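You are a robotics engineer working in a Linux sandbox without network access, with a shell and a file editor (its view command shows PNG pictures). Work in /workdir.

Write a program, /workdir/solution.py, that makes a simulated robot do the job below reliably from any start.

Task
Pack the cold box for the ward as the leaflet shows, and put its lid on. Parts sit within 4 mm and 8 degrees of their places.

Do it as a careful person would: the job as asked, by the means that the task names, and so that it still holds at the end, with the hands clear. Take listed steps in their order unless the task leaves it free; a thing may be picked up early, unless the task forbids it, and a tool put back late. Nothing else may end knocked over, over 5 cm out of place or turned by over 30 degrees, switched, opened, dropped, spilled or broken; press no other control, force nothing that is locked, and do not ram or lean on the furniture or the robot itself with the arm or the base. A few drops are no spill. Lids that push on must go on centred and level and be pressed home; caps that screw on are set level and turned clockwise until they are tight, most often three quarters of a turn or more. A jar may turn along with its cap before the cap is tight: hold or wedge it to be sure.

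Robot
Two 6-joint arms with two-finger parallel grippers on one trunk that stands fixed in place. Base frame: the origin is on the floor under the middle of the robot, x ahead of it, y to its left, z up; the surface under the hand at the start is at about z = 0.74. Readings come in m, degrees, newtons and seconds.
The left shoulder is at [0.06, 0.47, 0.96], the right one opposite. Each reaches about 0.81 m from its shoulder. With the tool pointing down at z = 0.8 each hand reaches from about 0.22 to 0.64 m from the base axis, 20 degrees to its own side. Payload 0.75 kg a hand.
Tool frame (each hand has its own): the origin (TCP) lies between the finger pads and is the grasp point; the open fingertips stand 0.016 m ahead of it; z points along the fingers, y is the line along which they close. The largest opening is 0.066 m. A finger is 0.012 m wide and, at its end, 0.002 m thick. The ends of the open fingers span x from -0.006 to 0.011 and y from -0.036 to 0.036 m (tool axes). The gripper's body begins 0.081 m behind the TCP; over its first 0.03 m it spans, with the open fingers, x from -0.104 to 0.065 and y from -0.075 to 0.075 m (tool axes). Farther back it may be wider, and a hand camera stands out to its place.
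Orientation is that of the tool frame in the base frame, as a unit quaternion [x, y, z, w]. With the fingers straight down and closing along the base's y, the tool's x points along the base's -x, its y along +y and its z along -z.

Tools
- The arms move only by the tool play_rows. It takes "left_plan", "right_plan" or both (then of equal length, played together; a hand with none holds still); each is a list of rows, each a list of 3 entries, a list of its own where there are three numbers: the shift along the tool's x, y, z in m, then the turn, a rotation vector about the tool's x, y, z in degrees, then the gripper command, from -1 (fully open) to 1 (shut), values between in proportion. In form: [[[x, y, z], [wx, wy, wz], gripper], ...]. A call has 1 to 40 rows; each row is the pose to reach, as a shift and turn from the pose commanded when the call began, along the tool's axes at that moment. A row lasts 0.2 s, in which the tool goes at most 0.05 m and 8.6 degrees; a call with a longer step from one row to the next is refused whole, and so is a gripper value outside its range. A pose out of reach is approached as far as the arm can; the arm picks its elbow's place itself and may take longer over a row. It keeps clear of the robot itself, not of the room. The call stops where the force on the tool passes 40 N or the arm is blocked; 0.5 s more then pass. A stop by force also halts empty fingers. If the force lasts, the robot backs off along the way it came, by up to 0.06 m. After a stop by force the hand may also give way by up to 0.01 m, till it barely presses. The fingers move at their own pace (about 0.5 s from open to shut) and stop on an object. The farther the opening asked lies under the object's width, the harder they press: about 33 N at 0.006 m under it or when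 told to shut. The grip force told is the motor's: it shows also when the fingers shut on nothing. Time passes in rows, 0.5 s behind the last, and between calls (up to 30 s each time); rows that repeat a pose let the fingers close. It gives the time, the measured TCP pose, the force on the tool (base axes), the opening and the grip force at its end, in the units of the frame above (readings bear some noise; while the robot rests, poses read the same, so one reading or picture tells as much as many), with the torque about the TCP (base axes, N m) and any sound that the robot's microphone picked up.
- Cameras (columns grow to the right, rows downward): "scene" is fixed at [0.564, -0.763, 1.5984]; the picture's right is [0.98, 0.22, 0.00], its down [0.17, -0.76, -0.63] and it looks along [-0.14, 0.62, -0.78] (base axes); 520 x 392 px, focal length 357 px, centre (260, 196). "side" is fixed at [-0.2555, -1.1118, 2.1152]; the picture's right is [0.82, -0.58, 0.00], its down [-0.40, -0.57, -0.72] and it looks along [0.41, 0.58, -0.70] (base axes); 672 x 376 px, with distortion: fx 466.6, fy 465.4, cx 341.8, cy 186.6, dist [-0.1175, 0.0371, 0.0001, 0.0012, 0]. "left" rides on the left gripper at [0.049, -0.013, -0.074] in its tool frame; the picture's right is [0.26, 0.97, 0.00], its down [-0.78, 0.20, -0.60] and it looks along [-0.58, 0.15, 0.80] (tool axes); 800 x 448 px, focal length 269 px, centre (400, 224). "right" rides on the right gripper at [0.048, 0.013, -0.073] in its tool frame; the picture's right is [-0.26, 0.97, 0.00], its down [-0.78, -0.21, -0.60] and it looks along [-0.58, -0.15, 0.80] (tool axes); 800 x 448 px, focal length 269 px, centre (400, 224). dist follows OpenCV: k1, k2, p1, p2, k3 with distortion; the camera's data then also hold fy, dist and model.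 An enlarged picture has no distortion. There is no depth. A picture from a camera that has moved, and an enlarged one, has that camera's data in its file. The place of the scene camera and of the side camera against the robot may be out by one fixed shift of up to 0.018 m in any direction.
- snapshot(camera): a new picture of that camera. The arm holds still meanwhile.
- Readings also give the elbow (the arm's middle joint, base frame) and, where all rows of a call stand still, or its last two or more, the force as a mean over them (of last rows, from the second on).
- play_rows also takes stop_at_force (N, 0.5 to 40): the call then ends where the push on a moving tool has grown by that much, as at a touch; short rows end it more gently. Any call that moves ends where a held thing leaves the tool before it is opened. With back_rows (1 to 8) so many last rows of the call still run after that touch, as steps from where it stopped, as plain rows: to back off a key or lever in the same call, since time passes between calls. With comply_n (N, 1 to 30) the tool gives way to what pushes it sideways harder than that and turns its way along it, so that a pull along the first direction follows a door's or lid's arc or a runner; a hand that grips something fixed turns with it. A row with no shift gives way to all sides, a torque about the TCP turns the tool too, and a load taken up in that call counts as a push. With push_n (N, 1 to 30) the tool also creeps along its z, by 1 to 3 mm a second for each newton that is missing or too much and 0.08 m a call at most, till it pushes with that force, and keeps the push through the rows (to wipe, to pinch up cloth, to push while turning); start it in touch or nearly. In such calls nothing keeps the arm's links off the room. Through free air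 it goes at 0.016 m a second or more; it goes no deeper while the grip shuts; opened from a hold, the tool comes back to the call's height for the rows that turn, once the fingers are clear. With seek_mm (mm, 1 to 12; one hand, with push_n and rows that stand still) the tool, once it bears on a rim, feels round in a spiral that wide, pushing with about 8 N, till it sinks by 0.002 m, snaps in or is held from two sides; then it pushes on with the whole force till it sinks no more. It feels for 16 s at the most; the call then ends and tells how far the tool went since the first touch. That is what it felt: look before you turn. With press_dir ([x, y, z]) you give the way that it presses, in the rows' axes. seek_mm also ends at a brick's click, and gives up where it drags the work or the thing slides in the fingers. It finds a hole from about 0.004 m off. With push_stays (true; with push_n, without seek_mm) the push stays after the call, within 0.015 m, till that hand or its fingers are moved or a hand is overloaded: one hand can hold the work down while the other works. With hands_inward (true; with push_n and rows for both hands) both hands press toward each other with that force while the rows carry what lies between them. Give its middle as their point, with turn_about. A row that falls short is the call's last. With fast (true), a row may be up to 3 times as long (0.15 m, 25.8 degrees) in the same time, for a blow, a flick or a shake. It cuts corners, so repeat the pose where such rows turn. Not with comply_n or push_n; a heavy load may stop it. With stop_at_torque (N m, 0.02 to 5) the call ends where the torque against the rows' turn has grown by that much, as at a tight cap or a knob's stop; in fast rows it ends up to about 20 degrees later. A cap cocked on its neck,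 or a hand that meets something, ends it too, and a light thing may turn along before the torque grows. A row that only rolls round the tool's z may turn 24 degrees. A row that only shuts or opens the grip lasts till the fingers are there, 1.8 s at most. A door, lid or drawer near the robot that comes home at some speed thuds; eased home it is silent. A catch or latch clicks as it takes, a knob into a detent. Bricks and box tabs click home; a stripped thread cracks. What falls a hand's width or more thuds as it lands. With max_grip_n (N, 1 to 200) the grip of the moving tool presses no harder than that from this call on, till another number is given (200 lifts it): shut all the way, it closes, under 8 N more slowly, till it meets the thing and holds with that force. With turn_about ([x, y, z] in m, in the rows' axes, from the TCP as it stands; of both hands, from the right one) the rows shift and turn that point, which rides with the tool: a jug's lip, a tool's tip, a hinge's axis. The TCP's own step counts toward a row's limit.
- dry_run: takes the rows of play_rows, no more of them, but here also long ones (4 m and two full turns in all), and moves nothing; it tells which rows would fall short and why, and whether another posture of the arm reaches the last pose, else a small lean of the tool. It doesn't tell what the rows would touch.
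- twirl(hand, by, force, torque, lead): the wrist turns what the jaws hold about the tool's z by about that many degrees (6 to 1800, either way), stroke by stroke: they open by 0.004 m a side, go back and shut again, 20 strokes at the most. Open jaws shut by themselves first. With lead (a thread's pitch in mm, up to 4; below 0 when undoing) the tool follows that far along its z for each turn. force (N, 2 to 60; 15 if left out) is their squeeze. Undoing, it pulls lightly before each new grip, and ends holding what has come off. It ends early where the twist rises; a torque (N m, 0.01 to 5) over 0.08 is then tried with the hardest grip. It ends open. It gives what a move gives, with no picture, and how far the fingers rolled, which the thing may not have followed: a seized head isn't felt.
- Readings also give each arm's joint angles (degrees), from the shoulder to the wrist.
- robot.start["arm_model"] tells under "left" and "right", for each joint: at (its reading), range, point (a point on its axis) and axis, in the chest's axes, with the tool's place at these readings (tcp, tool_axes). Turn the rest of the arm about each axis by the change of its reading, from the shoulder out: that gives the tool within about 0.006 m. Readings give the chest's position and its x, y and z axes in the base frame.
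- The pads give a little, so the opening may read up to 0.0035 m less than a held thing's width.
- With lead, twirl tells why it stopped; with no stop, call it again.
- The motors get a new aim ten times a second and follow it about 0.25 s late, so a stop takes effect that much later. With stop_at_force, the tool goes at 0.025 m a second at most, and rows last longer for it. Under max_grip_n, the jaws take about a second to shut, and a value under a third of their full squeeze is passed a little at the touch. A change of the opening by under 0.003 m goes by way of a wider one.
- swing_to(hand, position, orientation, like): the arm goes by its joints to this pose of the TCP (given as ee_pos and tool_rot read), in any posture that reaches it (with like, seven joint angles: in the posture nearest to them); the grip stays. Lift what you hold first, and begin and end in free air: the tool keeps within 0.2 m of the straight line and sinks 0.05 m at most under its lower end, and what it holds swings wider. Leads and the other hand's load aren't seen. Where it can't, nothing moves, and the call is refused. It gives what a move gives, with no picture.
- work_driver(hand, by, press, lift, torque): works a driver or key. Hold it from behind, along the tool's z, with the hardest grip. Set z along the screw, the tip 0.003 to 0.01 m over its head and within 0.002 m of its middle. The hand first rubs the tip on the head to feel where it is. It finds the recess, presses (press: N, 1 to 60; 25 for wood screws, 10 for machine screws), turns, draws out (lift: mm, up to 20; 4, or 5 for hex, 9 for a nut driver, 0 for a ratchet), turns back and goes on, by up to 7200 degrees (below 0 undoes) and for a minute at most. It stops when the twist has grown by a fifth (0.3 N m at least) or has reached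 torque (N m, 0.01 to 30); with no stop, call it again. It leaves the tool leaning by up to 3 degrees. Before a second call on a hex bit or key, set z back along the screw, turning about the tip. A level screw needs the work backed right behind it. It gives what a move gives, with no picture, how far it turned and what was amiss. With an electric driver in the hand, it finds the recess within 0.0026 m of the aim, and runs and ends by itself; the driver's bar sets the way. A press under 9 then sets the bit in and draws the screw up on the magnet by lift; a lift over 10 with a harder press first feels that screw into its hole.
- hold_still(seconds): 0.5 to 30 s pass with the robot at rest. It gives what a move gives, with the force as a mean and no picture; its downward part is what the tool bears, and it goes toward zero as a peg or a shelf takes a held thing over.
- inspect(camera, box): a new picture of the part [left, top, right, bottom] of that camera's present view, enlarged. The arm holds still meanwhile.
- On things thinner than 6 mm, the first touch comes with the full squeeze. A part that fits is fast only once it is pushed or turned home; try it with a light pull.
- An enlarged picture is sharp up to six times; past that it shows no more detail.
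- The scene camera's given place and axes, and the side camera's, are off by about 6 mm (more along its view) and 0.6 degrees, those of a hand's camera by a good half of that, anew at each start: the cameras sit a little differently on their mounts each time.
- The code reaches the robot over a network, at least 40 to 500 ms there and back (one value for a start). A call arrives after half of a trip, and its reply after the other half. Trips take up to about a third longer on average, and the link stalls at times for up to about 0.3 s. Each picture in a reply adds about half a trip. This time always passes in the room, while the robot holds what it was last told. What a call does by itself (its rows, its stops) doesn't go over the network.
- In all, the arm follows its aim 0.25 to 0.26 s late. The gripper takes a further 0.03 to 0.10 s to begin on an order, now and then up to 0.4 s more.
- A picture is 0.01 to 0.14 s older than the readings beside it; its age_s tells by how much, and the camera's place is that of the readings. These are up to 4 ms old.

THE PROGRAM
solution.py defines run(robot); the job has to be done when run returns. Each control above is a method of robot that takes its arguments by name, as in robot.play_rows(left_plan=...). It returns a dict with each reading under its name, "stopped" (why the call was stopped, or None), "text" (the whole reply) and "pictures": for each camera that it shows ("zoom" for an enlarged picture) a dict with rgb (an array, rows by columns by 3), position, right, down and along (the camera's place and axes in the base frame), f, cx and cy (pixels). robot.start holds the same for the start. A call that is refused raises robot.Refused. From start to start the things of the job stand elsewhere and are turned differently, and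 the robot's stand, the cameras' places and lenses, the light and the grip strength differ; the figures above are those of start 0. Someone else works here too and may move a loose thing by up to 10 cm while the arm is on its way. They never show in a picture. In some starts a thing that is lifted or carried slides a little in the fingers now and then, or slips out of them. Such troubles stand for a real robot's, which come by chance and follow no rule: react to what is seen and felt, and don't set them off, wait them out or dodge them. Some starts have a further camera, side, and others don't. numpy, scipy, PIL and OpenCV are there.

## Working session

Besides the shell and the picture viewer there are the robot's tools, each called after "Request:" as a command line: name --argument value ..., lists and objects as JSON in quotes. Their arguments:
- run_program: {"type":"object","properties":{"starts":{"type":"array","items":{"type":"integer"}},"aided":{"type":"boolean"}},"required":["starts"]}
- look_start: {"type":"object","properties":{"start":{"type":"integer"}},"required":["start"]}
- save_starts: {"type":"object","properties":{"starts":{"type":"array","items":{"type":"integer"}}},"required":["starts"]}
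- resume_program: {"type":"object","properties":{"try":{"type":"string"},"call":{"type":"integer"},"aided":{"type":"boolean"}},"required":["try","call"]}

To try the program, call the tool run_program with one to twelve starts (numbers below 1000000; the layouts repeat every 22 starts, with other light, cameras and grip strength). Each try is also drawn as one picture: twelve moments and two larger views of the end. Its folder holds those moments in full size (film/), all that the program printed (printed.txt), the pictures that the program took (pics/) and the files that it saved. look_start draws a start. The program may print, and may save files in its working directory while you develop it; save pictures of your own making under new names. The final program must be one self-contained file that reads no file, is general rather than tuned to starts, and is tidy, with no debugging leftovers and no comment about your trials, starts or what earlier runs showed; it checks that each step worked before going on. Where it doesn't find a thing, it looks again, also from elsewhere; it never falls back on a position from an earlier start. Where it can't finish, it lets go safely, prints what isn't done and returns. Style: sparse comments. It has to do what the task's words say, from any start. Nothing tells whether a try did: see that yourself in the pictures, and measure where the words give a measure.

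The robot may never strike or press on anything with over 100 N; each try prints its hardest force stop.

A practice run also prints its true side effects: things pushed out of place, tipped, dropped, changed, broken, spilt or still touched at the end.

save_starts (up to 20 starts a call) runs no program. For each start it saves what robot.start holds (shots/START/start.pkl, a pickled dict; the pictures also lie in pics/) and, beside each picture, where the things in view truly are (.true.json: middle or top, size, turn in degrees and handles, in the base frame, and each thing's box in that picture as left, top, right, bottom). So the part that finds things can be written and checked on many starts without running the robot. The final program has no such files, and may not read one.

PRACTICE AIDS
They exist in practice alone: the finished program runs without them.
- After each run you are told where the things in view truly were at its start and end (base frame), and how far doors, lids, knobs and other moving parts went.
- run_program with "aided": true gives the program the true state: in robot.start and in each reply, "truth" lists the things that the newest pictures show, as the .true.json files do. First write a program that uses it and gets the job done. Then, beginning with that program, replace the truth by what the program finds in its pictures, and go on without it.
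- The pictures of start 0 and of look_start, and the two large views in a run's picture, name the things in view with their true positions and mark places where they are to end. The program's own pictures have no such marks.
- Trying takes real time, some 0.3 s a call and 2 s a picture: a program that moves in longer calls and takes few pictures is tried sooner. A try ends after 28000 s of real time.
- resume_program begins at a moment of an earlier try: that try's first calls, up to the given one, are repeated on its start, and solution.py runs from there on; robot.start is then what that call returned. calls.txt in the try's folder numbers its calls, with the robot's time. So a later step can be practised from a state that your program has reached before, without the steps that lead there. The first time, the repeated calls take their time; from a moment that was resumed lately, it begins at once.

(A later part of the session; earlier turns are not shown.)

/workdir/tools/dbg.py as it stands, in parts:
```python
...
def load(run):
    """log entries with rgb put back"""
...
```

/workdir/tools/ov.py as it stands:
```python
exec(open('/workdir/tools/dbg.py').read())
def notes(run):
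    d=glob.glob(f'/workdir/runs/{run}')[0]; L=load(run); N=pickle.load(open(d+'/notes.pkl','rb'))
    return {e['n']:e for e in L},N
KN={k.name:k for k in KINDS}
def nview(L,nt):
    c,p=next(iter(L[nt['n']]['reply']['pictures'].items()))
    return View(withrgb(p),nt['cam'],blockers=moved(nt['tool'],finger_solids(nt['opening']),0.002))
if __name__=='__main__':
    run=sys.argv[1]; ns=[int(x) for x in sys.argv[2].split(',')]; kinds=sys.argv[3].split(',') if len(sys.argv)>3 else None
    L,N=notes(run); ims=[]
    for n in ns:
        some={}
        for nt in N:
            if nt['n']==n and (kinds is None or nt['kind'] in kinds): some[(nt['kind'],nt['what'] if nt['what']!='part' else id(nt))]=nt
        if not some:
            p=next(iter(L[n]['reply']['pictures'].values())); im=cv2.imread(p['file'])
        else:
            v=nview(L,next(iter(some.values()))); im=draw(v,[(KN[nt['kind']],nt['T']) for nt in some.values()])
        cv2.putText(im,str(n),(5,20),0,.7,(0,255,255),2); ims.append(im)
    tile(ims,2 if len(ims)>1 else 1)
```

```bash
cd /workdir && cat dev/rec.py tools/ed.py tools/sumry.py tools/final.py tools/t54.py; ls runs tools
```

```text
import pickle, time, traceback
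LOG, NOTES, REC, LIMIT = [], [], [], 520
NAMES={'cold box':BOX,'cool pack':PACK,'insulin vial':VIAL,'temperature logger':LOGGER,'vial insert':INSERT,'cold box lid':LID}
OUT=open('debug.txt','w')
def say(*a):
    print('%3d'%REC[0].n,*a,file=OUT,flush=True)
def six(D):
    return '[%s mm %s deg]'%(' '.join('%.1f'%x for x in D[:3,3]*1e3),' '.join('%.1f'%x for x in np.degrees(logm(D[:3,:3]))))
def truth_rel(kind,near):
    """true foot of the part nearest to a point, in the box frame"""
    tr=getattr(REC[0],'truth_',None) or []
    b=[t for t in tr if t['name']=='cold box']; c=[t for t in tr if NAMES.get(t['name']) is kind]
    if not b or not c: return ''
    t=min(c,key=lambda t:norm(np.subtract(t['centre'],near))); B=at(*b[0]['centre'][:2],TABLE,b[0]['yaw'])
    return 'TRUE centre in box %s yaw %d tilt %d'%((xf(inv(B),t['centre'])*1e3).round(0),wrap(t['yaw']-b[0]['yaw']),t['tilt'])
def DEBUG(what,*a):
    job=REC[1] if len(REC)>1 else None
    if what in('load','box','part'):
        arm,view,F=a[:3]; kind=arm.held.kind if what=='load' else BOX if what=='box' else a[3].kind
        NOTES.append(dict(n=REC[0].n,what=what,kind=kind.name,T=F.T,cam=view.T,count=F.count,share=F.share,opening=view.opening,tool=arm.true(view.q)))
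        if what=='load': say('   load',F.count,'%.2f'%F.share,six(inv(arm.hold)@inv(arm.true(view.q))@F.T),'open %.1f'%(view.opening*1e3))
        elif what=='box':
            if F.count: say('   box',F.count,'%.2f'%F.share,six(inv(job.scene.box.T)@F.T))
        elif F.count and norm(a[3].centre-view.eye)<.2: say('   part',kind.name,F.count,'%.2f'%F.share,six(inv(a[3].T)@F.T))
    elif what=='watch':
        view,lid,box,arm=a
        for k,F in((arm.held.kind,lid),(BOX,box)): NOTES.append(dict(n=REC[0].n,what=what,kind=k.name,T=F.T,cam=view.T,count=F.count,share=F.share,opening=view.opening,tool=view.arm.true(view.q)))
        say('   watch',lid.count,'%.2f'%lid.share,box.count,'%.2f'%box.share,six(inv(box.T)@lid.T),'corr',((inv(box.T)@lid.T-inv(job.scene.box.T)@arm.tool@arm.hold)[:3,3]*1e3).round(1))
    elif what=='move':
        m=a[0];k=m.part.kind
        say('MOVE',k.name,m.arm.side,'at',m.part.centre.round(3),'a%d p%d c%.1f'%(m.index[0],k.pitches[m.index[1]],m.cost),'' if m.target is None else '> %s tilt %d yaw %d'%(m.target[:2,3].round(2),tilt_of(m.target),yaw_of(m.target)),'t=%.0f'%REC[0].t)
    elif what=='grasp': say('  grasp err',six(inv(a[1])@a[0].tool))
    elif what=='down': say('  down',six(inv(a[1])@a[0].tool@a[0].hold))
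    elif what=='miss':
        way,aside,why=a; arm=way.arm; B=inv(job.scene.box.T); goal=B@way.place(0,aside); T=B@arm.tool@arm.hold; D=T@inv(goal); D[:3,3]=T[:3,3]-goal[:3,3]
        say('  ',why,six(D),'%.1f'%(way.miss(aside)[0]*1e3),truth_rel(arm.held.kind,xf(arm.tool@arm.hold,(0,0,arm.held.kind.height/2))) if LOG[-1]['call']=='snapshot' else '')
    elif what=='seated':
        p,view=a; T=p.in_box; e=p.seat.error(T)
        say(' SEATED',p.kind.name,p.seen is view,(xf(T,(0,0,p.kind.height/2))*1e3).round(1),'err %.1f mm %.1f deg'%(e[0]*1e3,e[1]),truth_rel(p.kind,p.centre))
    else: say(what,*a)


class Recorder:
    def __init__(self, robot):
        self.robot, self.start, self.Refused, self.n = robot, robot.start, robot.Refused, 0
        REC.append(self)
        self.keep("start", {}, robot.start)

    def keep(self, name, args, r):
        d = {k: v for k, v in r.items() if k not in ("pictures",)}
        d["pictures"] = {c: {k: v for k, v in p.items() if k != "rgb"} for c, p in r.get("pictures", {}).items()}
        LOG.append(dict(call=name, n=self.n, args=args, reply=d, wall=time.time()))
        if "t" in r: self.t = r["t"]
        if r.get("truth"): self.truth_ = r["truth"]
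        if r.get("stopped"): say("   STOPPED", r["stopped"])
        for l in r.get('text','').split('\n'):
            if any(w in l for w in('sound','heard','click','thud','seek','push')): say('   TEXT',l[:200])

    def __getattr__(self, name):
        f = getattr(self.robot, name)

        def call(**args):
            if self.n > LIMIT: raise RuntimeError('call budget')
            r = f(**args)
            self.n += 1
            self.keep(name, args, r)
            return r
        return call


real_run, real_init = run, Job.__init__
def init(self, robot):
    real_init(self, robot); REC.append(self)
Job.__init__ = init


def run(robot):
    np.set_printoptions(precision=4, suppress=True, linewidth=170)
    try:
        real_run(Recorder(robot))
    except Exception:
        print(traceback.format_exc()); say(traceback.format_exc())
    finally:
        print('calls',REC[0].n,'t %.0f'%REC[0].t,'cpu %.0f'%time.process_time())
        pickle.dump(LOG, open("log.pkl", "wb")); pickle.dump(NOTES, open("notes.pkl", "wb"))
def sub(p,old,new):
    p='/workdir/'+p; s=open(p).read(); assert old in s,(p,old[:60]); open(p,'w').write(s.replace(old,new))
def between(p,a,b,new):
    p='/workdir/'+p; s=open(p).read(); i=s.index(a); j=s.index(b,i) if b else len(s); open(p,'w').write(s[:i]+new+s[j:])
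import sys,glob,re
for d in sorted(glob.glob('/workdir/runs/%s_start*'%sys.argv[1]),key=lambda d:int(d.split('start')[1])):
    out=[]
    for l in open(d+'/debug.txt'):
        w=l.split()
        if len(w)<2: continue
        if w[1]=='MOVE':
            m=re.search(r'MOVE (.*) (left|right) at .*\] (a\d+ p-?\d+ c[\d.inf]+) (>)?',l); out.append('\n   %s %s%s %s%s'%(w[0],m[1].split()[-1],m[2][0].upper(),m[3],' >' if m[4] else ''))
        elif w[1]=='SEATED':
            m=re.search(r'SEATED (.*) (True|False) .*err ([\d.]+) mm ([\d.]+)',l); out.append('%s%s(%s/%s)'%(m[1].split()[-1][:3],'' if m[2]=='True' else '?',m[3],m[4]))
        elif w[1] in('SLIPPED','STOPPED'): out.append('**'+w[1]+w[0])
        elif w[1]=='TEXT' and 'thud' in l: out.append('**thud'+w[0])
        elif w[1] in('align','enter','home','down','watch'): out.append(w[1][0])
    print(d.split('/')[-1],' '.join(out))
exec(open('/workdir/tools/dbg.py').read())
PL={'cool pack':[(78,0,53),(-78,0,53)],'vial insert':[(0,0,52)],'insulin vial':[(30,30,53),(-30,30,53),(-30,-30,53)],'temperature logger':[(30,-30,54)],'cold box lid':[(0,0,115)]}
for d in sorted(glob.glob('/workdir/runs/%s_start*'%sys.argv[1]),key=lambda d:int(d.split('start')[1])):
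    L=pickle.load(open(d+'/log.pkl','rb')); hist={}
    for e in L:
        tr=e['reply'].get('truth') or []
        b=[t for t in tr if t['name']=='cold box']
        if not b or e['call']!='snapshot': continue
        B=at(*b[0]['centre'][:2],TABLE,b[0]['yaw'])
        for t in tr:
            p=xf(inv(B),t['centre'])*1e3
            for k,q in enumerate(PL.get(t['name'],[])):
                if norm(p-q)<9: hist.setdefault((t['name'],k),[]).append(np.append(p-q,[wrap(2*(t['yaw']-b[0]['yaw']))/2*('vial'!=t['name'][-4:]),t['tilt']]))
    M={k:np.mean(h[-2:],0) for k,h in hist.items()}
    print(d.split('_')[-1].ljust(8),' '.join('%s(%.0f,%.0f,%.0f)%.1f'%(n.split()[-1][:3],*m[:3],norm(m[:3]))+('!' if max(abs(m[3:]))>2.5 else '') for (n,k),m in M.items()).replace('-0','0'))
exec(open('/workdir/tools/ov.py').read().split("if __name__")[0])
ims=[]
for run in sys.argv[1:]:
    L,N=notes(run); k=0
    for nt in N:
        if nt['kind']=='cool pack' and nt['what']=='part' and nt['share']>.6 and nt['count']>30 and tilt_of(nt['T'])>60 and nt['n']<100 and k<4:
            v=nview(L,nt); T=nt['T']; k+=1
            f=np.sign(unit(v.eye-T[:3,3])@T[:3,0])
            Y,Z=np.meshgrid(np.arange(-.07,.07,.0005),np.arange(.09,-.035,-.0005))
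            uv=v.project(xf(T,np.stack([0*Y+.004*f,Y*f,Z],-1)))
            im=sample(v.rgb,uv)[...,::-1].astype('u1').copy(); im[~v.inside(xf(T,np.stack([0*Y,Y*f,Z],-1)))]=0
            cv2.putText(im,'%s %d'%(run[-2:],nt['n']),(5,20),0,.6,(0,0,255),2); ims.append(im)
tile(ims,5)
runs:
003_start5
004_start5
006_start11
007_start8
008_start17
009_start11
010_start11
011_start11
011_start16
011_start17
011_start20
011_start3
011_start4
011_start5
011_start7
012_start0
012_start17
013_start0
013_start1
013_start17
013_start5
014_start0
015_start0
015_start1
015_start17
015_start2
015_start5
015_start9
016_start1
016_start10
016_start11
016_start12
016_start16
016_start2
016_start3
016_start4
016_start6
016_start7
016_start8
016_start9
017_start11
018_start0
018_start13
018_start14
018_start15
018_start17
018_start18
018_start19
018_start20
018_start21
018_start38
018_start5
018_start7
019_start22
019_start23
019_start24
019_start25
019_start26
019_start28
019_start30
019_start33
019_start38
019_start39
019_start60
019_start82

tools:
chist.py
dbg.py
ed.py
final.py
map.py
ov.py
rect.py
sheet.py
sim.py
sumry.py
t1.py
t10.py
t11.py
t12.py
t13.py
t14.py
t15.py
t16.py
t2.py
t20.py
t21.py
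t22.py
t23.py
t3.py
t30.py
t31.py
t32.py
t33.py
t34.py
t35.py
t36.py
t37.py
t38.py
t39.py
t4.py
t40.py
t41.py
t42.py
t43.py
t44.py
t5.py
t50.py
t51.py
t52.py
t53.py
t54.py
t6.py
t7.py
t8.py
t9.py
tab.py
```

```bash
cd /workdir && sed -n 1,70p runs/019_start82/debug.txt | cut -c1-220; cat tools/t36.py tools/ov.py tools/dbg.py
```

```text
 21 fingers 410 0.9534883720930233 [-0.0015  0.0017  0.0014]
 21 fingers 438 0.9733333333333334 [-0.0008 -0.0015 -0.0013]
 21 MOVE cold box left at [0.541 0.017 0.79 ] a2 p7 c0.6 > [0.33 0.  ] tilt 0 yaw 15 t=42
 23    box 187 0.99 [1.8 -0.1 1.0 mm 0.3 0.1 -0.0 deg]
 26   grasp err [-0.1 0.8 1.3 mm -0.3 -0.1 0.2 deg]
 34    box 233 0.95 [0.0 -0.2 -1.9 mm -0.9 0.2 -0.3 deg]
 34 MOVE cool pack right at [ 0.549 -0.33   0.782] a0 p-7 c1.5  t=84
 36    part cool pack 85 0.90 [0.0 0.5 2.7 mm -0.1 0.4 -0.2 deg]
 38   grasp err [0.4 1.2 0.6 mm 0.0 -0.1 -0.1 deg]
 40    STOPPED stopped in row 7 (right hand): the held thing left the tool; the commanded pose is now the measured one
 40 SLIPPED
 42    box 46 1.00 [0.6 -2.3 0.9 mm 0.1 -0.0 0.2 deg]
 42 MOVE cool pack right at [ 0.55  -0.332  0.783] a0 p-7 c1.5  t=99
 44    part cool pack 86 0.97 [0.5 1.2 2.2 mm 0.2 0.1 -0.3 deg]
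 47   grasp err [-1.8 0.5 0.6 mm -0.3 0.1 -0.0 deg]
 50    load 98 0.94 [-0.1 -0.7 -0.1 mm -0.4 0.7 0.4 deg] open 15.9
 50    box 13 1.00 [-0.0 -0.2 -0.1 mm -0.0 0.2 0.1 deg]
 52    load 46 0.96 [0.1 0.2 -0.1 mm 0.2 -0.0 -0.1 deg] open 15.9
 52    box 177 1.00 [-0.9 0.8 -1.8 mm -0.3 0.1 -0.1 deg]
 55    load 60 1.00 [-0.1 -0.0 -0.1 mm 0.0 0.1 0.0 deg] open 15.9
 55    box 155 0.99 [0.1 -0.0 0.2 mm 0.0 0.0 0.1 deg]
 55    align [-1.2 0.8 91.3 mm -0.2 0.3 -0.3 deg] 1.7 TRUE centre in box [-75.   1. 143.] yaw -180 tilt 0
 57    load 55 1.00 [-0.0 0.1 0.0 mm 0.1 0.0 -0.0 deg] open 15.9
 57    box 162 0.99 [-0.2 -0.4 -0.1 mm -0.1 0.0 -0.1 deg]
 57    enter [-1.0 0.7 72.7 mm 0.5 -0.1 0.0 deg] 1.3 TRUE centre in box [-75.   1. 125.] yaw -180 tilt 0
 59    load 47 0.98 [-0.1 0.1 0.0 mm 0.1 0.0 -0.1 deg] open 15.9
 59    box 91 0.89 [0.1 0.1 -0.1 mm -0.1 -0.1 0.0 deg]
 59    align [-1.4 0.7 60.3 mm 0.5 0.1 0.1 deg] 1.7 TRUE centre in box [-79.   1. 112.] yaw -180 tilt 0
 61    load 45 0.98 [-0.0 -0.3 0.1 mm -0.2 -0.0 0.2 deg] open 15.9
 61    box 135 0.87 [0.1 -0.1 0.0 mm -0.1 0.1 -0.0 deg]
 61    enter [-0.3 -0.2 40.2 mm 0.1 -0.1 0.4 deg] 0.8 TRUE centre in box [-78.   0.  92.] yaw -180 tilt 1
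 62    home [0.4 -0.0 27.3 mm 0.0 -0.0 0.1 deg] 0.5 
 63    home [0.0 1.1 13.1 mm 0.2 0.0 0.4 deg] 1.3 
 64    home [-0.3 0.1 3.1 mm -0.1 0.2 0.3 deg] 0.7 
 65    home [0.8 1.0 1.6 mm 0.1 -0.1 0.3 deg] 1.5 
 69    box 252 1.00 [0.3 -0.0 0.3 mm 0.3 -0.1 -0.0 deg]
 69    part cool pack 66 0.88 [1.4 1.3 0.4 mm -0.5 -0.9 -0.1 deg]
 69  SEATED cool pack True [-77.1   1.6  53.4] err 1.9 mm 1.0 deg TRUE centre in box [-77.   2.  53.] yaw -180 tilt 0
 69 MOVE cool pack right at [ 0.406 -0.405  0.744] a12 p-82 c19.7 > [ 0.31 -0.26] tilt 90 yaw -30 t=135
 71    part cool pack 102 0.88 [-8.5 -2.0 -0.4 mm 0.2 1.6 -0.5 deg]
 74   grasp err [3.2 -1.3 0.4 mm 0.1 0.6 0.2 deg]
 77    load 12 0.92 [-0.2 0.2 -0.0 mm 0.0 -0.3 -0.2 deg] open 15.9
 79    load 12 1.00 [-0.5 0.2 0.5 mm 0.0 -0.0 -0.0 deg] open 15.9
 79    box 8 0.80 [1.9 -0.7 0.1 mm 0.1 0.1 0.0 deg]
 81   down [0.2 0.6 -0.4 mm -0.1 0.2 0.3 deg]
 84 MOVE cool pack right at [ 0.34  -0.279  0.75 ] a0 p52 c11.5 > [ 0.34 -0.2 ] tilt 0 yaw 150 t=162
 87    part cool pack 144 0.95 [-2.2 2.5 -1.2 mm 0.1 1.2 -0.2 deg]
 89   grasp err [-0.2 -0.6 0.4 mm -0.2 -0.0 0.1 deg]
 92    load 151 0.89 [0.7 -0.5 1.4 mm -0.1 0.3 0.1 deg] open 15.8
 95    load 141 0.83 [0.4 -0.1 0.2 mm 0.0 -0.2 -0.2 deg] open 15.8
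 95    box 50 0.79 [12.9 4.4 0.6 mm 0.3 0.1 0.4 deg]
 97   down [1.3 -2.3 2.9 mm -0.5 -0.9 -0.0 deg]
100 MOVE cool pack right at [ 0.34  -0.198  0.78 ] a12 p15 c2.5  t=194
103    box 29 1.00 [0.0 -0.1 0.1 mm -0.1 0.0 -0.0 deg]
103    part cool pack 145 0.98 [1.0 0.0 -2.5 mm -0.5 -0.2 0.8 deg]
105   grasp err [1.0 -0.8 -0.0 mm 0.0 0.0 0.1 deg]
108    load 146 0.99 [-0.1 0.5 0.7 mm -0.0 -0.0 -1.0 deg] open 15.7
108    box 15 1.00 [0.1 -0.2 0.1 mm 0.0 0.0 -0.0 deg]
110    load 115 0.81 [0.1 -0.1 0.1 mm -0.1 0.1 0.0 deg] open 15.7
110    box 151 0.93 [-0.0 -0.0 -1.1 mm 0.2 0.1 0.0 deg]
113    load 139 0.95 [0.4 0.0 0.1 mm 0.1 -0.4 -0.0 deg] open 15.7
113    box 61 0.98 [0.2 -0.2 1.0 mm -0.4 -0.2 -0.1 deg]
115    watch 45 0.98 159 0.83 [77.6 1.7 107.0 mm -0.4 0.7 -179.6 deg] corr [1.3 1.  0.1]
115    align [3.6 1.7 91.0 mm 0.5 0.3 0.4 deg] 4.3 TRUE centre in box [ 76.   0. 143.] yaw 0 tilt 1
117    load 142 0.95 [0.0 -0.0 -0.0 mm 0.0 -0.1 0.0 deg] open 15.7
117    box 59 0.98 [0.1 0.6 -0.2 mm -0.1 -0.1 0.0 deg]
118    watch 40 0.95 186 0.84 [75.6 -1.4 108.8 mm -0.1 -0.7 179.6 deg] corr [ 0.2  2.1 -0. ]
118    align [1.6 -1.4 92.8 mm 0.4 -0.0 -0.4 deg] 2.4 TRUE centre in box [ 74.  -4. 144.] yaw -1 tilt 1
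120    load 146 0.99 [0.0 0.0 0.0 mm 0.1 -0.0 -0.1 deg] open 15.7
120    box 81 1.00 [0.3 2.0 -0.5 mm -0.0 -0.3 0.1 deg]
exec(open('/workdir/tools/ov.py').read().split("if __name__")[0])
import re
run=sys.argv[1]
L={e['n']:e for e in pickle.load(open('runs/'+run+'/log.pkl','rb'))}; N=pickle.load(open('runs/'+run+'/notes.pkl','rb'))
for n in range(int(sys.argv[2]),int(sys.argv[3])):
    e=L[n]; r=e['reply']
    if e['call']=='play_rows':
        h='left' if 'left_plan' in e['args'] else 'right'
        print(n,h,len(e['args'][h+'_plan']),np.array(e['args'][h+'_plan'][-1][0])*1e3,r[h+'_ee_pos'],r[h+'_contact_force'],r[h+'_wrist_torque'],r[h+'_grip_width'],r[h+'_joint angles'])
    elif r.get('truth'):
        print(n,'   ',[(t['name'][:9],t['centre'],t['yaw']) for t in r['truth'] if t['name'] in('cold box','vial insert')])
        ld=[x for x in N if x['n']==n and x['what']=='load']; bx=[x for x in N if x['n']==n and x['kind']=='cold box']
        if ld and bx:
            G=inv(bx[-1]['T'])@ld[0]['tool']; print('       tool in box',G[:3,3]*1e3,'x',G[:3,0],'y',G[:3,1])
exec(open('/workdir/tools/dbg.py').read())
def notes(run):
    d=glob.glob(f'/workdir/runs/{run}')[0]; L=load(run); N=pickle.load(open(d+'/notes.pkl','rb'))
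    return {e['n']:e for e in L},N
KN={k.name:k for k in KINDS}
def nview(L,nt):
    c,p=next(iter(L[nt['n']]['reply']['pictures'].items()))
    return View(withrgb(p),nt['cam'],blockers=moved(nt['tool'],finger_solids(nt['opening']),0.002))
if __name__=='__main__':
    run=sys.argv[1]; ns=[int(x) for x in sys.argv[2].split(',')]; kinds=sys.argv[3].split(',') if len(sys.argv)>3 else None
    L,N=notes(run); ims=[]
    for n in ns:
        some={}
        for nt in N:
            if nt['n']==n and (kinds is None or nt['kind'] in kinds): some[(nt['kind'],nt['what'] if nt['what']!='part' else id(nt))]=nt
        if not some:
            p=next(iter(L[n]['reply']['pictures'].values())); im=cv2.imread(p['file'])
        else:
            v=nview(L,next(iter(some.values()))); im=draw(v,[(KN[nt['kind']],nt['T']) for nt in some.values()])
        cv2.putText(im,str(n),(5,20),0,.7,(0,255,255),2); ims.append(im)
    tile(ims,2 if len(ims)>1 else 1)
import sys,glob,pickle,json,os
sys.path.insert(0,'/workdir/tools')
exec(''.join(open(f).read() for f in sorted(glob.glob('/workdir/src/*.py'))))
np.set_printoptions(precision=4,suppress=True,linewidth=170)
def draw(view,items,scale=1,others=(),crop=None):
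    im=cv2.resize(view.rgb[...,::-1].astype('u1'),None,fx=scale,fy=scale,interpolation=cv2.INTER_CUBIC)
    for shape,T in items:
        P,t,n,w=measure(view,shape,T,3,others); uv=view.project(xf(T,P)); r=np.abs((n*(t-uv)).sum(1))
        for q,ww,rr in zip((uv+.5)*scale-.5,w,r):
            cv2.circle(im,(int(q[0]*16),int(q[1]*16)),14,(0,255,0) if ww>0 and rr<1.3 else (0,0,255),-1,cv2.LINE_AA,4)
    if crop: im=im[crop[1]*scale:crop[3]*scale,crop[0]*scale:crop[2]*scale]
    return im
def tile(ims,cols,out='/workdir/view/a.png',scale=1):
    ims=[cv2.resize(i,None,fx=scale,fy=scale,interpolation=cv2.INTER_AREA) if scale!=1 else i for i in ims]
    h=max(i.shape[0] for i in ims);w=max(i.shape[1] for i in ims); S=np.zeros(((len(ims)+cols-1)//cols*h,cols*w,3),np.uint8)
    for k,i in enumerate(ims): S[k//cols*h:k//cols*h+i.shape[0],k%cols*w:k%cols*w+i.shape[1]]=i
    cv2.imwrite(out,S)
def logpics(run): return [e for e in pickle.load(open(glob.glob(f'/workdir/runs/{run}*/log.pkl')[0],'rb')) if e['kind']=='pic']
def vrect(view,T,ra,rb,res,grid=.005,ax=(0,1)):
    from rect import rect
    p={'rgb':view.rgb.astype('u1'),'f':view.f,'cx':view.c[0]+.5,'cy':view.c[1]+.5,'position':view.eye,'right':view.T[:3,0],'down':view.T[:3,1],'along':view.T[:3,2]}
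    return rect(p,T[:3,3],T[:3,ax[0]],T[:3,ax[1]],ra,rb,res,grid)
def tcp(s,h): return pose(s[h+'_ee_pos'],Rotation.from_quat(s[h+'_tool_rot']).as_matrix())
def shapefit(make,x0,data,sig,rounds=(5,3,3,3),info=None):
    """alternate pose fits and shape updates; data: list of [view,T]"""
    x=np.array(x0,float); info=spread(.02,.02,5,5) if info is None else info
    for reach in rounds:
        sh=make(x); Js=[];rs=[]
        for i,(v,T) in enumerate(data):
            F=fit([v],sh,T,info,reaches=(reach,)); T=F.T; data[i][1]=T
            solids=moved(T,sh.solids,-.0006); rows=[]
            pert=[make(x+1e-5*np.eye(len(x))[k]) for k in range(len(x))]
            for ie,e in enumerate(sh.edges):
                P,uv,n=e.samples(v,T,3); ok=v.sees(xf(T,P),solids)
                if not ok.any(): continue
                P,uv,n=P[ok],uv[ok],n[ok]; r,sc=find_steps(v,e,uv,n,reach)
                W=xf(T,P); G=np.hstack([n*v.f,-(n*(uv-v.c)).sum(1,keepdims=True)])@v.T[:3,:3].T/v.depth(W)[:,None]
                J=np.hstack([G,np.cross(W-xf(T,sh.centre),G)])
                if e.normal is None: order=cv2.convexHull(v.project(xf(T,e.points)).astype('f4'),returnPoints=False).ravel()
                else: order=np.arange(len(e.points))
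                A=e.points[order];Bb=e.points[np.roll(order,-1)];d=Bb-A
                t=np.clip(((P[:,None]-A)*d).sum(2)/np.maximum((d*d).sum(1),1e-14),0,1); k=norm(A+t[...,None]*d-P[:,None],axis=2).argmin(1); t=t[np.arange(len(P)),k][:,None]
                S=[]
                for p in pert:
                    dp=(p.edges[ie].points-e.points)/1e-5; dP=dp[order[k]]*(1-t)+dp[np.roll(order,-1)[k]]*t
                    S.append((G*(dP@T[:3,:3].T)).sum(1))
                w=(sc>.2)/(1+(r/(.3*reach))**2)
                rows.append(np.hstack([J,np.array(S).T,r[:,None]])*w[:,None])
            M=np.vstack(rows); Jp=M[:,:6]; M=M[:,6:]
            M=M-Jp@np.linalg.solve(Jp.T@Jp+info,Jp.T@M); Js.append(M)
        M=np.vstack(Js); H=M[:,:-1].T@M[:,:-1]+np.diag(1/np.array(sig)**2)
        x=x+np.linalg.solve(H,M[:,:-1].T@M[:,-1]+(np.array(x0)-x)/np.array(sig)**2)
        print(np.round(x*1e3,2),'rms %.2f'%np.sqrt((M[:,-1]**2).mean()))
    print('sd',np.round(np.sqrt(np.diag(np.linalg.inv(H)))*1e3,2))
    return x
DEBUG=False
NAMES={'cold box':BOX,'cool pack':PACK,'insulin vial':VIAL,'temperature logger':LOGGER,'vial insert':INSERT,'cold box lid':LID}
def load(run):
    """log entries with rgb put back"""
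    d=glob.glob(f'/workdir/runs/{run}')[0]; L=pickle.load(open(d+'/log.pkl','rb'))
    files=sorted(f for f in glob.glob(d+'/pics/*.png') if not os.path.basename(f).startswith('000_')); k=0
    for e in L:
        for c,p in e['reply']['pictures'].items():
            if e['call']=='start': f=d+f'/pics/000_{c}.png'
            else: f=files[k]; k+=1; assert f.endswith(c+'.png'),(f,c)
            p['file']=f
    return L
def withrgb(p): return dict(p,rgb=cv2.imread(p['file'])[...,::-1].copy())
class Replay:
    def __init__(s,L):
        s.L=L; s.start=dict(L[0]['reply'],pictures={c:withrgb(p) for c,p in L[0]['reply']['pictures'].items()})
    def snapshot(s,camera): return {'pictures':{camera:withrgb(s.next['reply']['pictures'][camera])}}
def truths(L):
    seen={}
    for e in L:
        for t in e['reply'].get('truth',[]): seen[(t['name'],tuple(np.round(t['centre'],2)))]=t
    return list(seen.values())
def surveyed(s):
    L=load(f'011_start{s}'); r=Replay(L); arms={h:Arm(r,h) for h in('left','right')}; views=[]
    for h in arms:
        r.next=L[0]; views.append(arms[h].picture())
    for e in L:
        if e['call']=='snapshot': r.next=e; views.append(arms[e['args']['camera']].picture())
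    for a in arms.values(): a.find_fingers([v for v in views if v.arm is a])
    for v in views: v.arm.place(v)
    S=Scene(list(arms.values())); S.find_box(views)
    return L,views,S
def crop(v,c,half,im=None,size=200):
    uv=v.project(c); r=half*v.f/v.depth(c); k=size/2/r
    M=np.array([[k,0,size/2-k*uv[0]],[0,k,size/2-k*uv[1]]])
    return cv2.warpAffine(v.rgb[...,::-1].astype('u1') if im is None else im,M,(size,size),flags=cv2.INTER_CUBIC)
```

```bash
cd /workdir && grep -n "logger" runs/019_start25/debug.txt | cut -c1-200 | head -60; python3 tools/sumry.py 019
```

```text
3: 21 MOVE logger left at [0.447 0.107 0.772] a1 p-15 c4.7 > [0.34 0.28] tilt 0 yaw -120 t=45
5: 23    part logger 40 1.00 [0.2 0.3 -5.1 mm 0.2 -0.2 2.4 deg]
215:247 MOVE logger left at [0.354 0.268 0.749] a3 p-90 c19.4 > [0.34 0.23] tilt 90 yaw -59 t=440
217:249    part logger 74 0.99 [5.1 5.8 -1.3 mm 1.0 -0.4 -0.4 deg]
218:249 MOVE logger left at [0.358 0.272 0.743] a1 p52 c10.9 > [0.37 0.24] tilt 0 yaw 119 t=447
220:251    part logger 82 0.98 [0.9 -0.4 -1.8 mm 0.4 0.0 -0.2 deg]
227:263 MOVE logger left at [0.37  0.239 0.771] a3 p0 c0.3  t=473
228:266    part logger 49 1.00 [1.7 0.9 -2.0 mm -0.4 0.1 -0.9 deg]
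270:297    part logger 30 0.91 [0.1 1.5 -1.2 mm -0.2 0.4 -0.3 deg]
271:297  SEATED logger True [ 31.1 -30.8  52.6] err 1.0 mm 0.4 deg TRUE centre in box [ 30. -31.  54.] yaw -179 tilt 0
278:299  SEATED logger False [ 31.1 -30.8  52.6] err 1.0 mm 0.4 deg TRUE centre in box [ 30. -31.  54.] yaw -179 tilt 0
019_start22 
   21 boxR a7 p0 c0.1 > 
   34 packR a0 p-7 c1.5 a e a a e h h h h pac(1.0/1.3) 
   64 packR a12 p15 c1.7 w a w a w e a e h h h h pac(2.3/0.9) 
   96 insertL a6 p7 c0.2 w a a w a a e a e h h h ins(0.6/0.4) 
   131 vialL a21 p0 c0.9 a a a a e h h via(1.5/0.2) 
   158 vialL a23 p7 c1.5 a a e h h via(0.6/1.6) 
   180 vialL a20 p15 c1.8 a e h h via(2.9/0.9) 
   200 loggerL a3 p15 c2.0 a a a e h h log(1.1/0.3) pac?(1.0/1.3) pac(2.1/2.6) via(1.6/0.9) via?(2.3/0.2) via?(0.6/1.6) log?(1.1/0.3) log?(0.9/0.3) 
   229 lidR a0 p0 c0.2 w w a w e h lid(1.1/0.1)
019_start23 
   21 boxR a7 p0 c0.1 > 
   33 packR a12 p15 c1.2 w a w a w e a e h h h h pac(1.3/0.7) 
   66 packR a12 p-7 c1.3 a a e a e h h h h pac(1.6/1.1) 
   95 insertL a5 p15 c0.5 w a w a w a e a e h h h h ins(1.2/0.8) 
   131 vialL a0 p0 c1.2 a a a e h h via(0.7/0.4) 
   157 vialL a16 p15 c2.8 a a a e h h via(1.8/1.4) 
   180 vialL a21 p22 c3.3 a a a a e a a e h h via(1.9/0.9) 
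   214 loggerL a3 p7 c0.9 a a a e h h log(1.9/1.0) pac?(1.6/1.1) pac(1.1/1.3) pac?(1.3/0.7) pac(1.6/1.0) via(2.5/1.1) via(2.0/0.6) via(1.6/0.4) log(1.1/0.5) 
   243 lidR a0 p0 c0.1 w w a w e h lid(2.0/0.4)
019_start24 
   21 vialR a3 p0 c4.4 > d 
   35 loggerL a2 p-15 c4.4 > d 
   50 boxL a0 p0 c0.1 > 
   62 packR a12 p-7 c1.3 a e a a e h h h h pac(1.6/0.9) 
   91 packR a0 p15 c1.5 w a w e a a a a e h h h h h h pac(2.4/0.7) 
   130 insertL a1 p0 c0.0 w a w a e a e h h h ins(1.4/0.2) 
   162 vialR a3 p0 c1.1 a e h h via(1.9/1.1) 
   183 vialL a23 p-7 c1.5 a e h h via(1.6/1.2) 
   203 vialL a22 p15 c1.9 a e h via(1.3/0.2) 
   221 loggerL a3 p0 c0.2 a a e h h log(1.7/0.2) pac(2.7/0.8) pac(1.4/0.3) via?(1.3/0.2) via(0.7/0.6) via(1.7/0.5) via(1.0/1.0) log?(1.7/0.3) log?(1.9/0.4) 
   248 lidR a0 p0 c0.1 w w a w a w e h lid(1.5/0.3)
019_start25 
   21 loggerL a1 p-15 c4.7 > d 
   36 boxL a12 p7 c0.3 > 
   48 packR a0 p-7 c1.3 a e a a a a e h h h h h pac(1.8/0.9) 
   81 packR a0 p30 c3.2 w a w a w a w e a a e h h h h pac(2.6/0.5) 
   118 insertL a10 p7 c0.8 w a w e a e h h h h ins(2.4/0.4) 
   149 vialL a23 p0 c0.9 a a e h h via(0.8/0.9) 
   172 vialL a23 p0 c1.3 a a e h h via(2.0/0.3) 
   194 vialL a12 p-97 c14.0 > d 
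   208 vialL a12 p-45 c9.9 > d 
   223 vialL a6 p0 c1.4 a a a e h h via(0.7/0.5) 
   247 loggerL a3 p-90 c19.4 > 
   249 loggerL a1 p52 c10.9 > d 
   263 loggerL a3 p0 c0.3 a a e a a a a e h h log(1.0/0.4) pac(2.5/1.1) pac(2.0/0.2) via(1.4/0.2) via(1.8/0.6) via(1.2/0.4) log?(1.0/0.4) 
   299 lidR a5 p22 c1.2 w w a w e h lid(3.1/0.2)
019_start26 
   21 loggerL a2 p-15 c5.2 > d 
   37 boxL a14 p15 c0.8 > 
   49 packR a0 p-7 c1.5 a a a e a a a e h h h h h pac(0.6/1.5) 
   86 packR a12 p30 c3.3 w a w a w a w e a a a e h h h h pac(2.1/0.3) 
   126 insertL a15 p22 c1.8 a a a a e a e h h h h ins(0.8/0.3) 
   159 vialL a23 p0 c0.7 a e h h via(0.7/1.4) 
   179 vialL a21 p0 c0.7 a a a a e h h via(0.8/0.8) 
   205 vialL a21 p7 c1.5 a a a a e h h via(1.1/0.9) 
   231 loggerL a1 p0 c0.1 a a a e h h log(1.6/0.5) pac?(2.1/0.3) pac(1.3/1.5) via?(1.3/0.9) via(0.8/0.1) via(0.6/0.5) via(1.3/0.6) log(1.8/0.4) 
   258 lidR a5 p7 c0.7 w w a w a w a w e h lid(1.1/0.6)
019_start28 
   21 boxL a14 p7 c0.4 > 
   33 packR a0 p15 c1.3 w a w e a a w a e h h h h pac(2.0/0.5) 
   69 packR a12 p-7 c1.4 a e a a a e h h h h pac(1.7/1.0) 
   100 insertL a21 p15 c1.0 w a w e a a e h h h h ins(1.5/0.4) 
   134 vialL a22 p0 c0.8 a a a e a a e h via(0.5/0.4) 
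   167 vialL a23 p60 c13.2 > d 
   182 vialL a7 p0 c0.8 a e h h via(1.1/0.9) 
   202 vialL a23 p37 c8.7 > d 
   216 vialL a3 p7 c1.4 a a e h h via(0.2/0.9) 
   239 loggerL a3 p15 c2.4 a e h h log(0.8/0.7) pac?(1.7/1.0) pac?(1.7/1.0) pac?(2.0/0.5) pac(2.1/0.7) via(0.8/0.6) via(1.1/0.9) via?(0.5/0.9) log?(0.7/0.7) log?(0.7/0.7) 
   268 lidR a5 p22 c1.2 w w a w e h lid(1.1/0.5)
019_start30 
   21 packR a2 p0 c4.4 > d 
   35 boxL a15 p7 c0.2 > 
   48 packR a0 p-7 c1.2 a a e a a e h h h h pac(0.8/0.5) 
   79 packR a12 p15 c3.2 w a w a w e a a e h h h pac(2.6/0.5) 
   112 insertL a9 p0 c0.4 w a e a e h h h h ins(1.1/0.2) 
   142 vialL a23 p0 c0.9 a e h h via(0.5/1.2) 
   163 vialL a0 p7 c1.5 a e h via(0.5/1.3) 
   182 vialL a22 p22 c4.2 a a a a e h h via(0.6/0.7) 
   208 loggerL a3 p0 c0.3 a a e h h log(0.4/0.5) pac(0.9/3.3) pac(2.3/1.1) via(0.7/1.1) via(1.3/0.4) via?(0.8/1.3) via(0.7/0.2) log?(0.8/0.5) 
   234 lidR a0 p0 c0.1 w w a w e h lid(1.7/0.2)
019_start33 
   21 boxL a10 p0 c0.2 > 
   32 packR a12 p-7 c1.5 a e a e h h h h pac(2.0/1.4) 
   60 packR a12 p15 c1.8 w a w a w e a a e h h h h pac(2.5/0.9) 
   95 insertL a9 p-45 c14.0 > d 
   112 insertL a15 p0 c0.3 a a e a e h h h h ins(1.4/0.5) 
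   140 vialL a0 p0 c0.7 a a a a a a e h h via(0.9/1.0) 
   172 vialL a22 p15 c1.8 a a e h h via(2.1/0.6) 
   193 vialR a13 p-37 c10.2 > d 
   208 vialR a8 p7 c1.8 a a a a e a e h h via(1.1/1.2) 
   241 loggerL a3 p7 c0.7 a a a a a a a e h log(1.1/0.4) pac?(2.5/0.9) pac(2.3/0.2) via(1.1/0.4) via?(3.4/0.6) via(0.4/0.6) via(1.3/0.3) log?(0.9/0.4) 
   281 lidR a0 p7 c0.2 w w a w e h lid(2.7/0.2)
019_start38 
   21 boxL a2 p7 c0.6 > 
   34 packR a0 p-7 c1.5 a e a e h h h h pac(2.2/1.4) 
   60 packR a0 p52 c11.0 > 
   68 packR a0 p60 c12.2 > 
   76 packR a0 p52 c13.7 > 
   84 packR a0 p60 c14.2 > 
   92 packR a23 p52 c14.3 > 
   100 packR a1 p52 c14.2 > 
   108 packR a1 p60 c14.5 > 
   116 packR a23 p60 c14.5 > 
   124 packR a0 p52 c15.6 > 
   132 packR a0 p60 c16.1 > 
   140 packR a0 p45 c14.9 > 
   148 packR a23 p52 c15.9 > 
   156 packR a23 p60 c16.3 > 
   164 packR a1 p52 c16.1 > 
   172 packR a1 p60 c16.4 > 
   180 packR a0 p82 c14.1 > 
   188 packR a0 p45 c15.2 > 
   196 packR a0 p75 c14.6 > 
   204 packR a1 p45 c15.9 > 
   212 packR a0 p67 c15.4 > 
   219 packR a23 p45 c16.5 > 
   227 packR a11 p-60 c16.9 > 
   235 packR a0 p52 c17.7 > 
   243 packR a0 p60 c18.2 > 
   250 packR a1 p52 c18.0 > 
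   258 packR a1 p60 c18.6 > 
   266 packR a23 p60 c18.5 > 
   273 packR a23 p52 c17.8 > 
   280 packR a0 p82 c16.1 > 
   287 packR a11 p-52 c16.7 > 
   295 packR a0 p45 c17.7 > 
   304 packR a0 p75 c16.7 > 
   311 packR a0 p67 c17.2 > 
   318 packR a0 p82 c18.0 > 
   326 packR a1 p82 c18.4 > 
   333 packR a1 p45 c17.5 > 
   341 packR a0 p75 c18.6 > 
   348 packR a23 p82 c18.7 > 
   355 packR a11 p-45 c16.7 > 
   363 packR a0 p67 c19.2 > 
   371 packR a1 p75 c19.1 > 
   378 packR a23 p75 c19.1 > 
   385 packR a23 p45 c18.4 > 
   392 packR a23 p67 c20.0 >
019_start39 
   21 boxL a9 p7 c0.4 > 
   34 packR a0 p-7 c1.2 a a e a a e h h h h pac(3.1/1.4) 
   65 packR a0 p22 c2.6 w a w e a e h h h pac(0.9/1.0) 
   94 insertL a8 p0 c0.0 a e a e h h h h ins(1.5/0.5) 
   122 vialL a23 p0 c0.8 a a e h h via(1.2/0.5) 
   143 vialL a22 p7 c1.5 a a e h h via(1.7/1.2) 
   166 vialL a2 p7 c1.8 a a a e a e a a e h h via(1.4/1.2) 
   205 loggerL a3 p-52 c11.8 > d 
   219 loggerL a3 p0 c0.1 a e h log(1.8/0.3) pac(0.7/0.9) pac(3.1/0.9) via(2.0/0.6) via?(1.4/1.2) via(1.3/0.2) via(0.9/0.5) log?(1.7/0.3) 
   241 lidR a0 p7 c0.3 w w a w e h lid(0.8/0.1)
019_start60 
   21 boxL a13 p15 c0.6 > 
   33 packR a0 p-7 c1.5 a e a e h h h h pac(2.3/1.5) 
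   60 packR a0 p52 c11.2 > 
   68 packR a0 p60 c11.8 > 
   74 packR a0 p52 c10.5 > 
   81 packR a0 p60 c11.7 > 
   88 packR a0 p45 c12.7 > 
   95 packR a0 p52 c13.4 > 
   102 packR a0 p60 c13.9 > 
   109 packR a1 p52 c13.8 > 
   116 packR a23 p52 c14.0 > 
   123 packR a23 p60 c14.2 > 
   130 packR a1 p60 c14.5 > 
   137 packR a1 p52 c14.9 > 
   144 packR a0 p52 c15.3 > 
   151 packR a0 p60 c15.9 > 
   158 packR a1 p60 c16.1 > 
   165 packR a23 p52 c15.5 > 
   172 packR a23 p60 c16.0 > 
   179 packR a0 p82 c14.1 > 
   186 packR a0 p45 c14.6 > 
   194 packR a0 p75 c14.6 > 
   201 packR a1 p45 c15.6 > 
   208 packR a0 p67 c15.3 > 
   215 packR a23 p45 c15.6 > 
   222 packR a0 p52 c17.3 > 
   230 packR a0 p60 c17.8 > 
   237 packR a1 p52 c17.7 > 
   244 packR a1 p60 c18.0 > 
   251 packR a23 p60 c18.2 > 
   258 packR a23 p52 c17.6 > 
   265 packR a0 p82 c16.1 > 
   272 packR a0 p45 c16.4 > 
   280 packR a0 p75 c16.6 > 
   287 packR a13 p-60 c17.6 > 
   295 packR a0 p67 c17.1 > 
   303 packR a0 p82 c18.1 > 
   311 packR a0 p75 c18.4 > 
   318 packR a1 p82 c18.8 > 
   325 packR a23 p82 c18.7 > 
   333 packR a1 p45 c17.2 > 
   341 packR a0 p67 c19.3 > 
   349 packR a23 p45 c17.5 > 
   356 packR a23 p75 c19.1 > 
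   364 packR a11 p-60 c17.8 > 
   372 packR a1 p75 c19.0 >
019_start82 
   21 boxL a2 p7 c0.6 > 
   34 packR a0 p-7 c1.5 **STOPPED40 **SLIPPED40 
   42 packR a0 p-7 c1.5 a e a e h h h h pac(1.9/1.0) 
   69 packR a12 p-82 c19.7 > d 
   84 packR a0 p52 c11.5 > d 
   100 packR a12 p15 c2.5 w a w a w e a a a a e h h h h h pac(2.8/1.1) 
   140 insertL a4 p7 c1.4 a e a e h h h h ins(1.0/0.4) 
   167 vialL a21 p0 c0.7 a e h h via(0.6/1.3) 
   187 vialR a6 p0 c0.9 a e h via(1.2/1.4) 
   206 vialL a23 p135 c28.9 > d 
   221 vialL a0 p52 c9.1 > d 
   236 vialL a8 p0 c0.7 a e h via(1.9/0.8) 
   255 loggerL a3 p7 c0.5 a a e h h log(1.5/0.5) pac(3.1/0.7) via(1.2/0.5) via(1.0/0.9) via(1.8/0.9) log(0.6/0.3) pac(2.0/0.9) 
   278 lidR a0 p7 c0.2 w w a w a w e h lid(1.0/0.1)
```

```bash
cd /workdir && python3 - <<'E'
import pickle
L=pickle.load(open('runs/019_start25/log.pkl','rb'))
last=None
for e in L:
    for t in e['reply'].get('truth') or []:
        if t['name']=='temperature logger':
            k=(tuple(round(x,2) for x in t['centre']),round(t['tilt']/10))
            if k!=last: print(e['n'],e['call'],t['centre'],t['yaw'],t['tilt'])
            last=k
E
sed -n 1,22p runs/019_start25/debug.txt | cut -c1-200; grep -n "MOVE" runs/019_start25/debug.txt | cut -c1-150
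```

```text
0 start [0.447, 0.108, 0.77] 132.0 0
28 play_rows [0.449, 0.107, 0.809] 132.0 0
30 play_rows [0.335, 0.286, 0.814] -121.0 13
32 play_rows [0.335, 0.284, 0.778] -120.0 12
33 play_rows [0.336, 0.284, 0.77] -121.0 15
35 play_rows [0.356, 0.272, 0.746] -121.0 90
255 play_rows [0.355, 0.271, 0.784] -121.0 89
257 play_rows [0.369, 0.243, 0.807] 118.0 2
259 play_rows [0.366, 0.241, 0.777] 118.0 1
260 play_rows [0.368, 0.24, 0.77] 119.0 0
270 play_rows [0.367, 0.239, 0.81] 118.0 0
272 play_rows [0.286, 0.015, 0.897] 92.0 1
273 snapshot [0.285, 0.015, 0.897] 92.0 0
274 play_rows [0.277, 0.014, 0.824] 91.0 1
276 play_rows [0.277, 0.017, 0.825] 91.0 1
277 snapshot [0.278, 0.015, 0.826] 91.0 1
278 play_rows [0.28, 0.011, 0.815] 92.0 2
280 play_rows [0.281, 0.01, 0.816] 92.0 2
282 play_rows [0.279, 0.013, 0.827] 92.0 1
284 play_rows [0.277, 0.017, 0.819] 91.0 1
290 play_rows [0.278, 0.015, 0.806] 92.0 1
292 play_rows [0.278, 0.015, 0.8] 92.0 1
293 play_rows [0.278, 0.015, 0.794] 92.0 1
294 play_rows [0.277, 0.016, 0.795] 92.0 1
295 play_rows [0.277, 0.016, 0.794] 92.0 0
 21 fingers 431 0.9577777777777777 [ 0.0017 -0.0016  0.0004]
 21 fingers 404 0.8977777777777778 [ 0.0039 -0.0025  0.0011]
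 21 MOVE logger left at [0.447 0.107 0.772] a1 p-15 c4.7 > [0.34 0.28] tilt 0 yaw -120 t=45
 23    box 110 1.00 [-1.2 -0.7 -0.4 mm -0.0 0.3 0.1 deg]
 23    part logger 40 1.00 [0.2 0.3 -5.1 mm 0.2 -0.2 2.4 deg]
 26   grasp err [0.4 0.3 -1.0 mm -0.7 -0.2 0.3 deg]
 29    load 37 0.97 [0.0 14.3 -0.0 mm 12.2 -0.1 0.1 deg] open 28.6
 29    box 53 0.96 [-0.0 0.1 -0.0 mm -0.0 0.0 0.0 deg]
 31    load 36 0.95 [-0.1 -0.5 -0.1 mm 0.1 -0.0 0.1 deg] open 28.6
 31    box 23 1.00 [-0.2 2.3 0.6 mm 0.0 -0.3 0.1 deg]
 33   down [-0.0 2.5 -0.7 mm 0.0 -0.1 0.2 deg]
 36 MOVE cold box left at [0.575 0.101 0.79 ] a12 p7 c0.3 > [0.3  0.04] tilt 0 yaw -89 t=88
 38    box 93 0.95 [0.3 -1.5 1.9 mm -0.1 -0.2 -0.0 deg]
 40   grasp err [0.8 -0.7 0.1 mm 0.0 0.1 -0.2 deg]
 48    box 297 0.94 [2.9 4.4 2.8 mm 0.0 -1.1 0.2 deg]
 48 MOVE cool pack right at [ 0.526 -0.281  0.783] a0 p-7 c1.3  t=120
 50    part cool pack 87 0.91 [1.8 -0.2 1.6 mm -0.1 -0.7 0.1 deg]
 52   grasp err [0.7 -1.1 0.5 mm -0.1 0.1 0.2 deg]
 55    load 41 1.00 [0.7 -0.1 0.3 mm 0.1 0.2 -0.9 deg] open 16.2
 55    box 2 1.00 [-1.2 -0.1 -0.2 mm -0.1 0.2 -0.0 deg]
 57    load 42 0.95 [-0.3 -0.2 -1.7 mm -0.0 0.1 -2.8 deg] open 16.2
 57    box 217 1.00 [0.5 0.4 0.2 mm -0.4 -0.2 -0.0 deg]
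3: 21 MOVE logger left at [0.447 0.107 0.772] a1 p-15 c4.7 > [0.34 0.28] tilt 0 yaw -120 t=45
12: 36 MOVE cold box left at [0.575 0.101 0.79 ] a12 p7 c0.3 > [0.3  0.04] tilt 0 yaw -89 t=88
16: 48 MOVE cool pack right at [ 0.526 -0.281  0.783] a0 p-7 c1.3  t=120
51: 81 MOVE cool pack right at [ 0.411 -0.079  0.778] a0 p30 c3.2  t=168
91:118 MOVE vial insert left at [0.645 0.496 0.777] a10 p7 c0.8  t=216
118:149 MOVE vial left at [0.54  0.253 0.774] a23 p0 c0.9  t=268
142:172 MOVE vial left at [0.42  0.302 0.771] a23 p0 c1.3  t=305
170:194 MOVE vial left at [0.414 0.405 0.754] a12 p-97 c14.0 > [0.48 0.13] tilt 90 yaw 59 t=341
177:208 MOVE vial left at [0.493 0.158 0.755] a12 p-45 c9.9 > [0.49 0.16] tilt 0 yaw -120 t=372
186:223 MOVE vial left at [0.491 0.156 0.769] a6 p0 c1.4  t=402
215:247 MOVE logger left at [0.354 0.268 0.749] a3 p-90 c19.4 > [0.34 0.23] tilt 90 yaw -59 t=440
218:249 MOVE logger left at [0.358 0.272 0.743] a1 p52 c10.9 > [0.37 0.24] tilt 0 yaw 119 t=447
227:263 MOVE logger left at [0.37  0.239 0.771] a3 p0 c0.3  t=473
279:299 MOVE lid right at [ 0.584 -0.118  0.77 ] a5 p22 c1.2  t=523
```

```bash
cd /workdir && python3 tools/ov.py 019_start25 23,29,31 logger
```

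```text
(no output)
```

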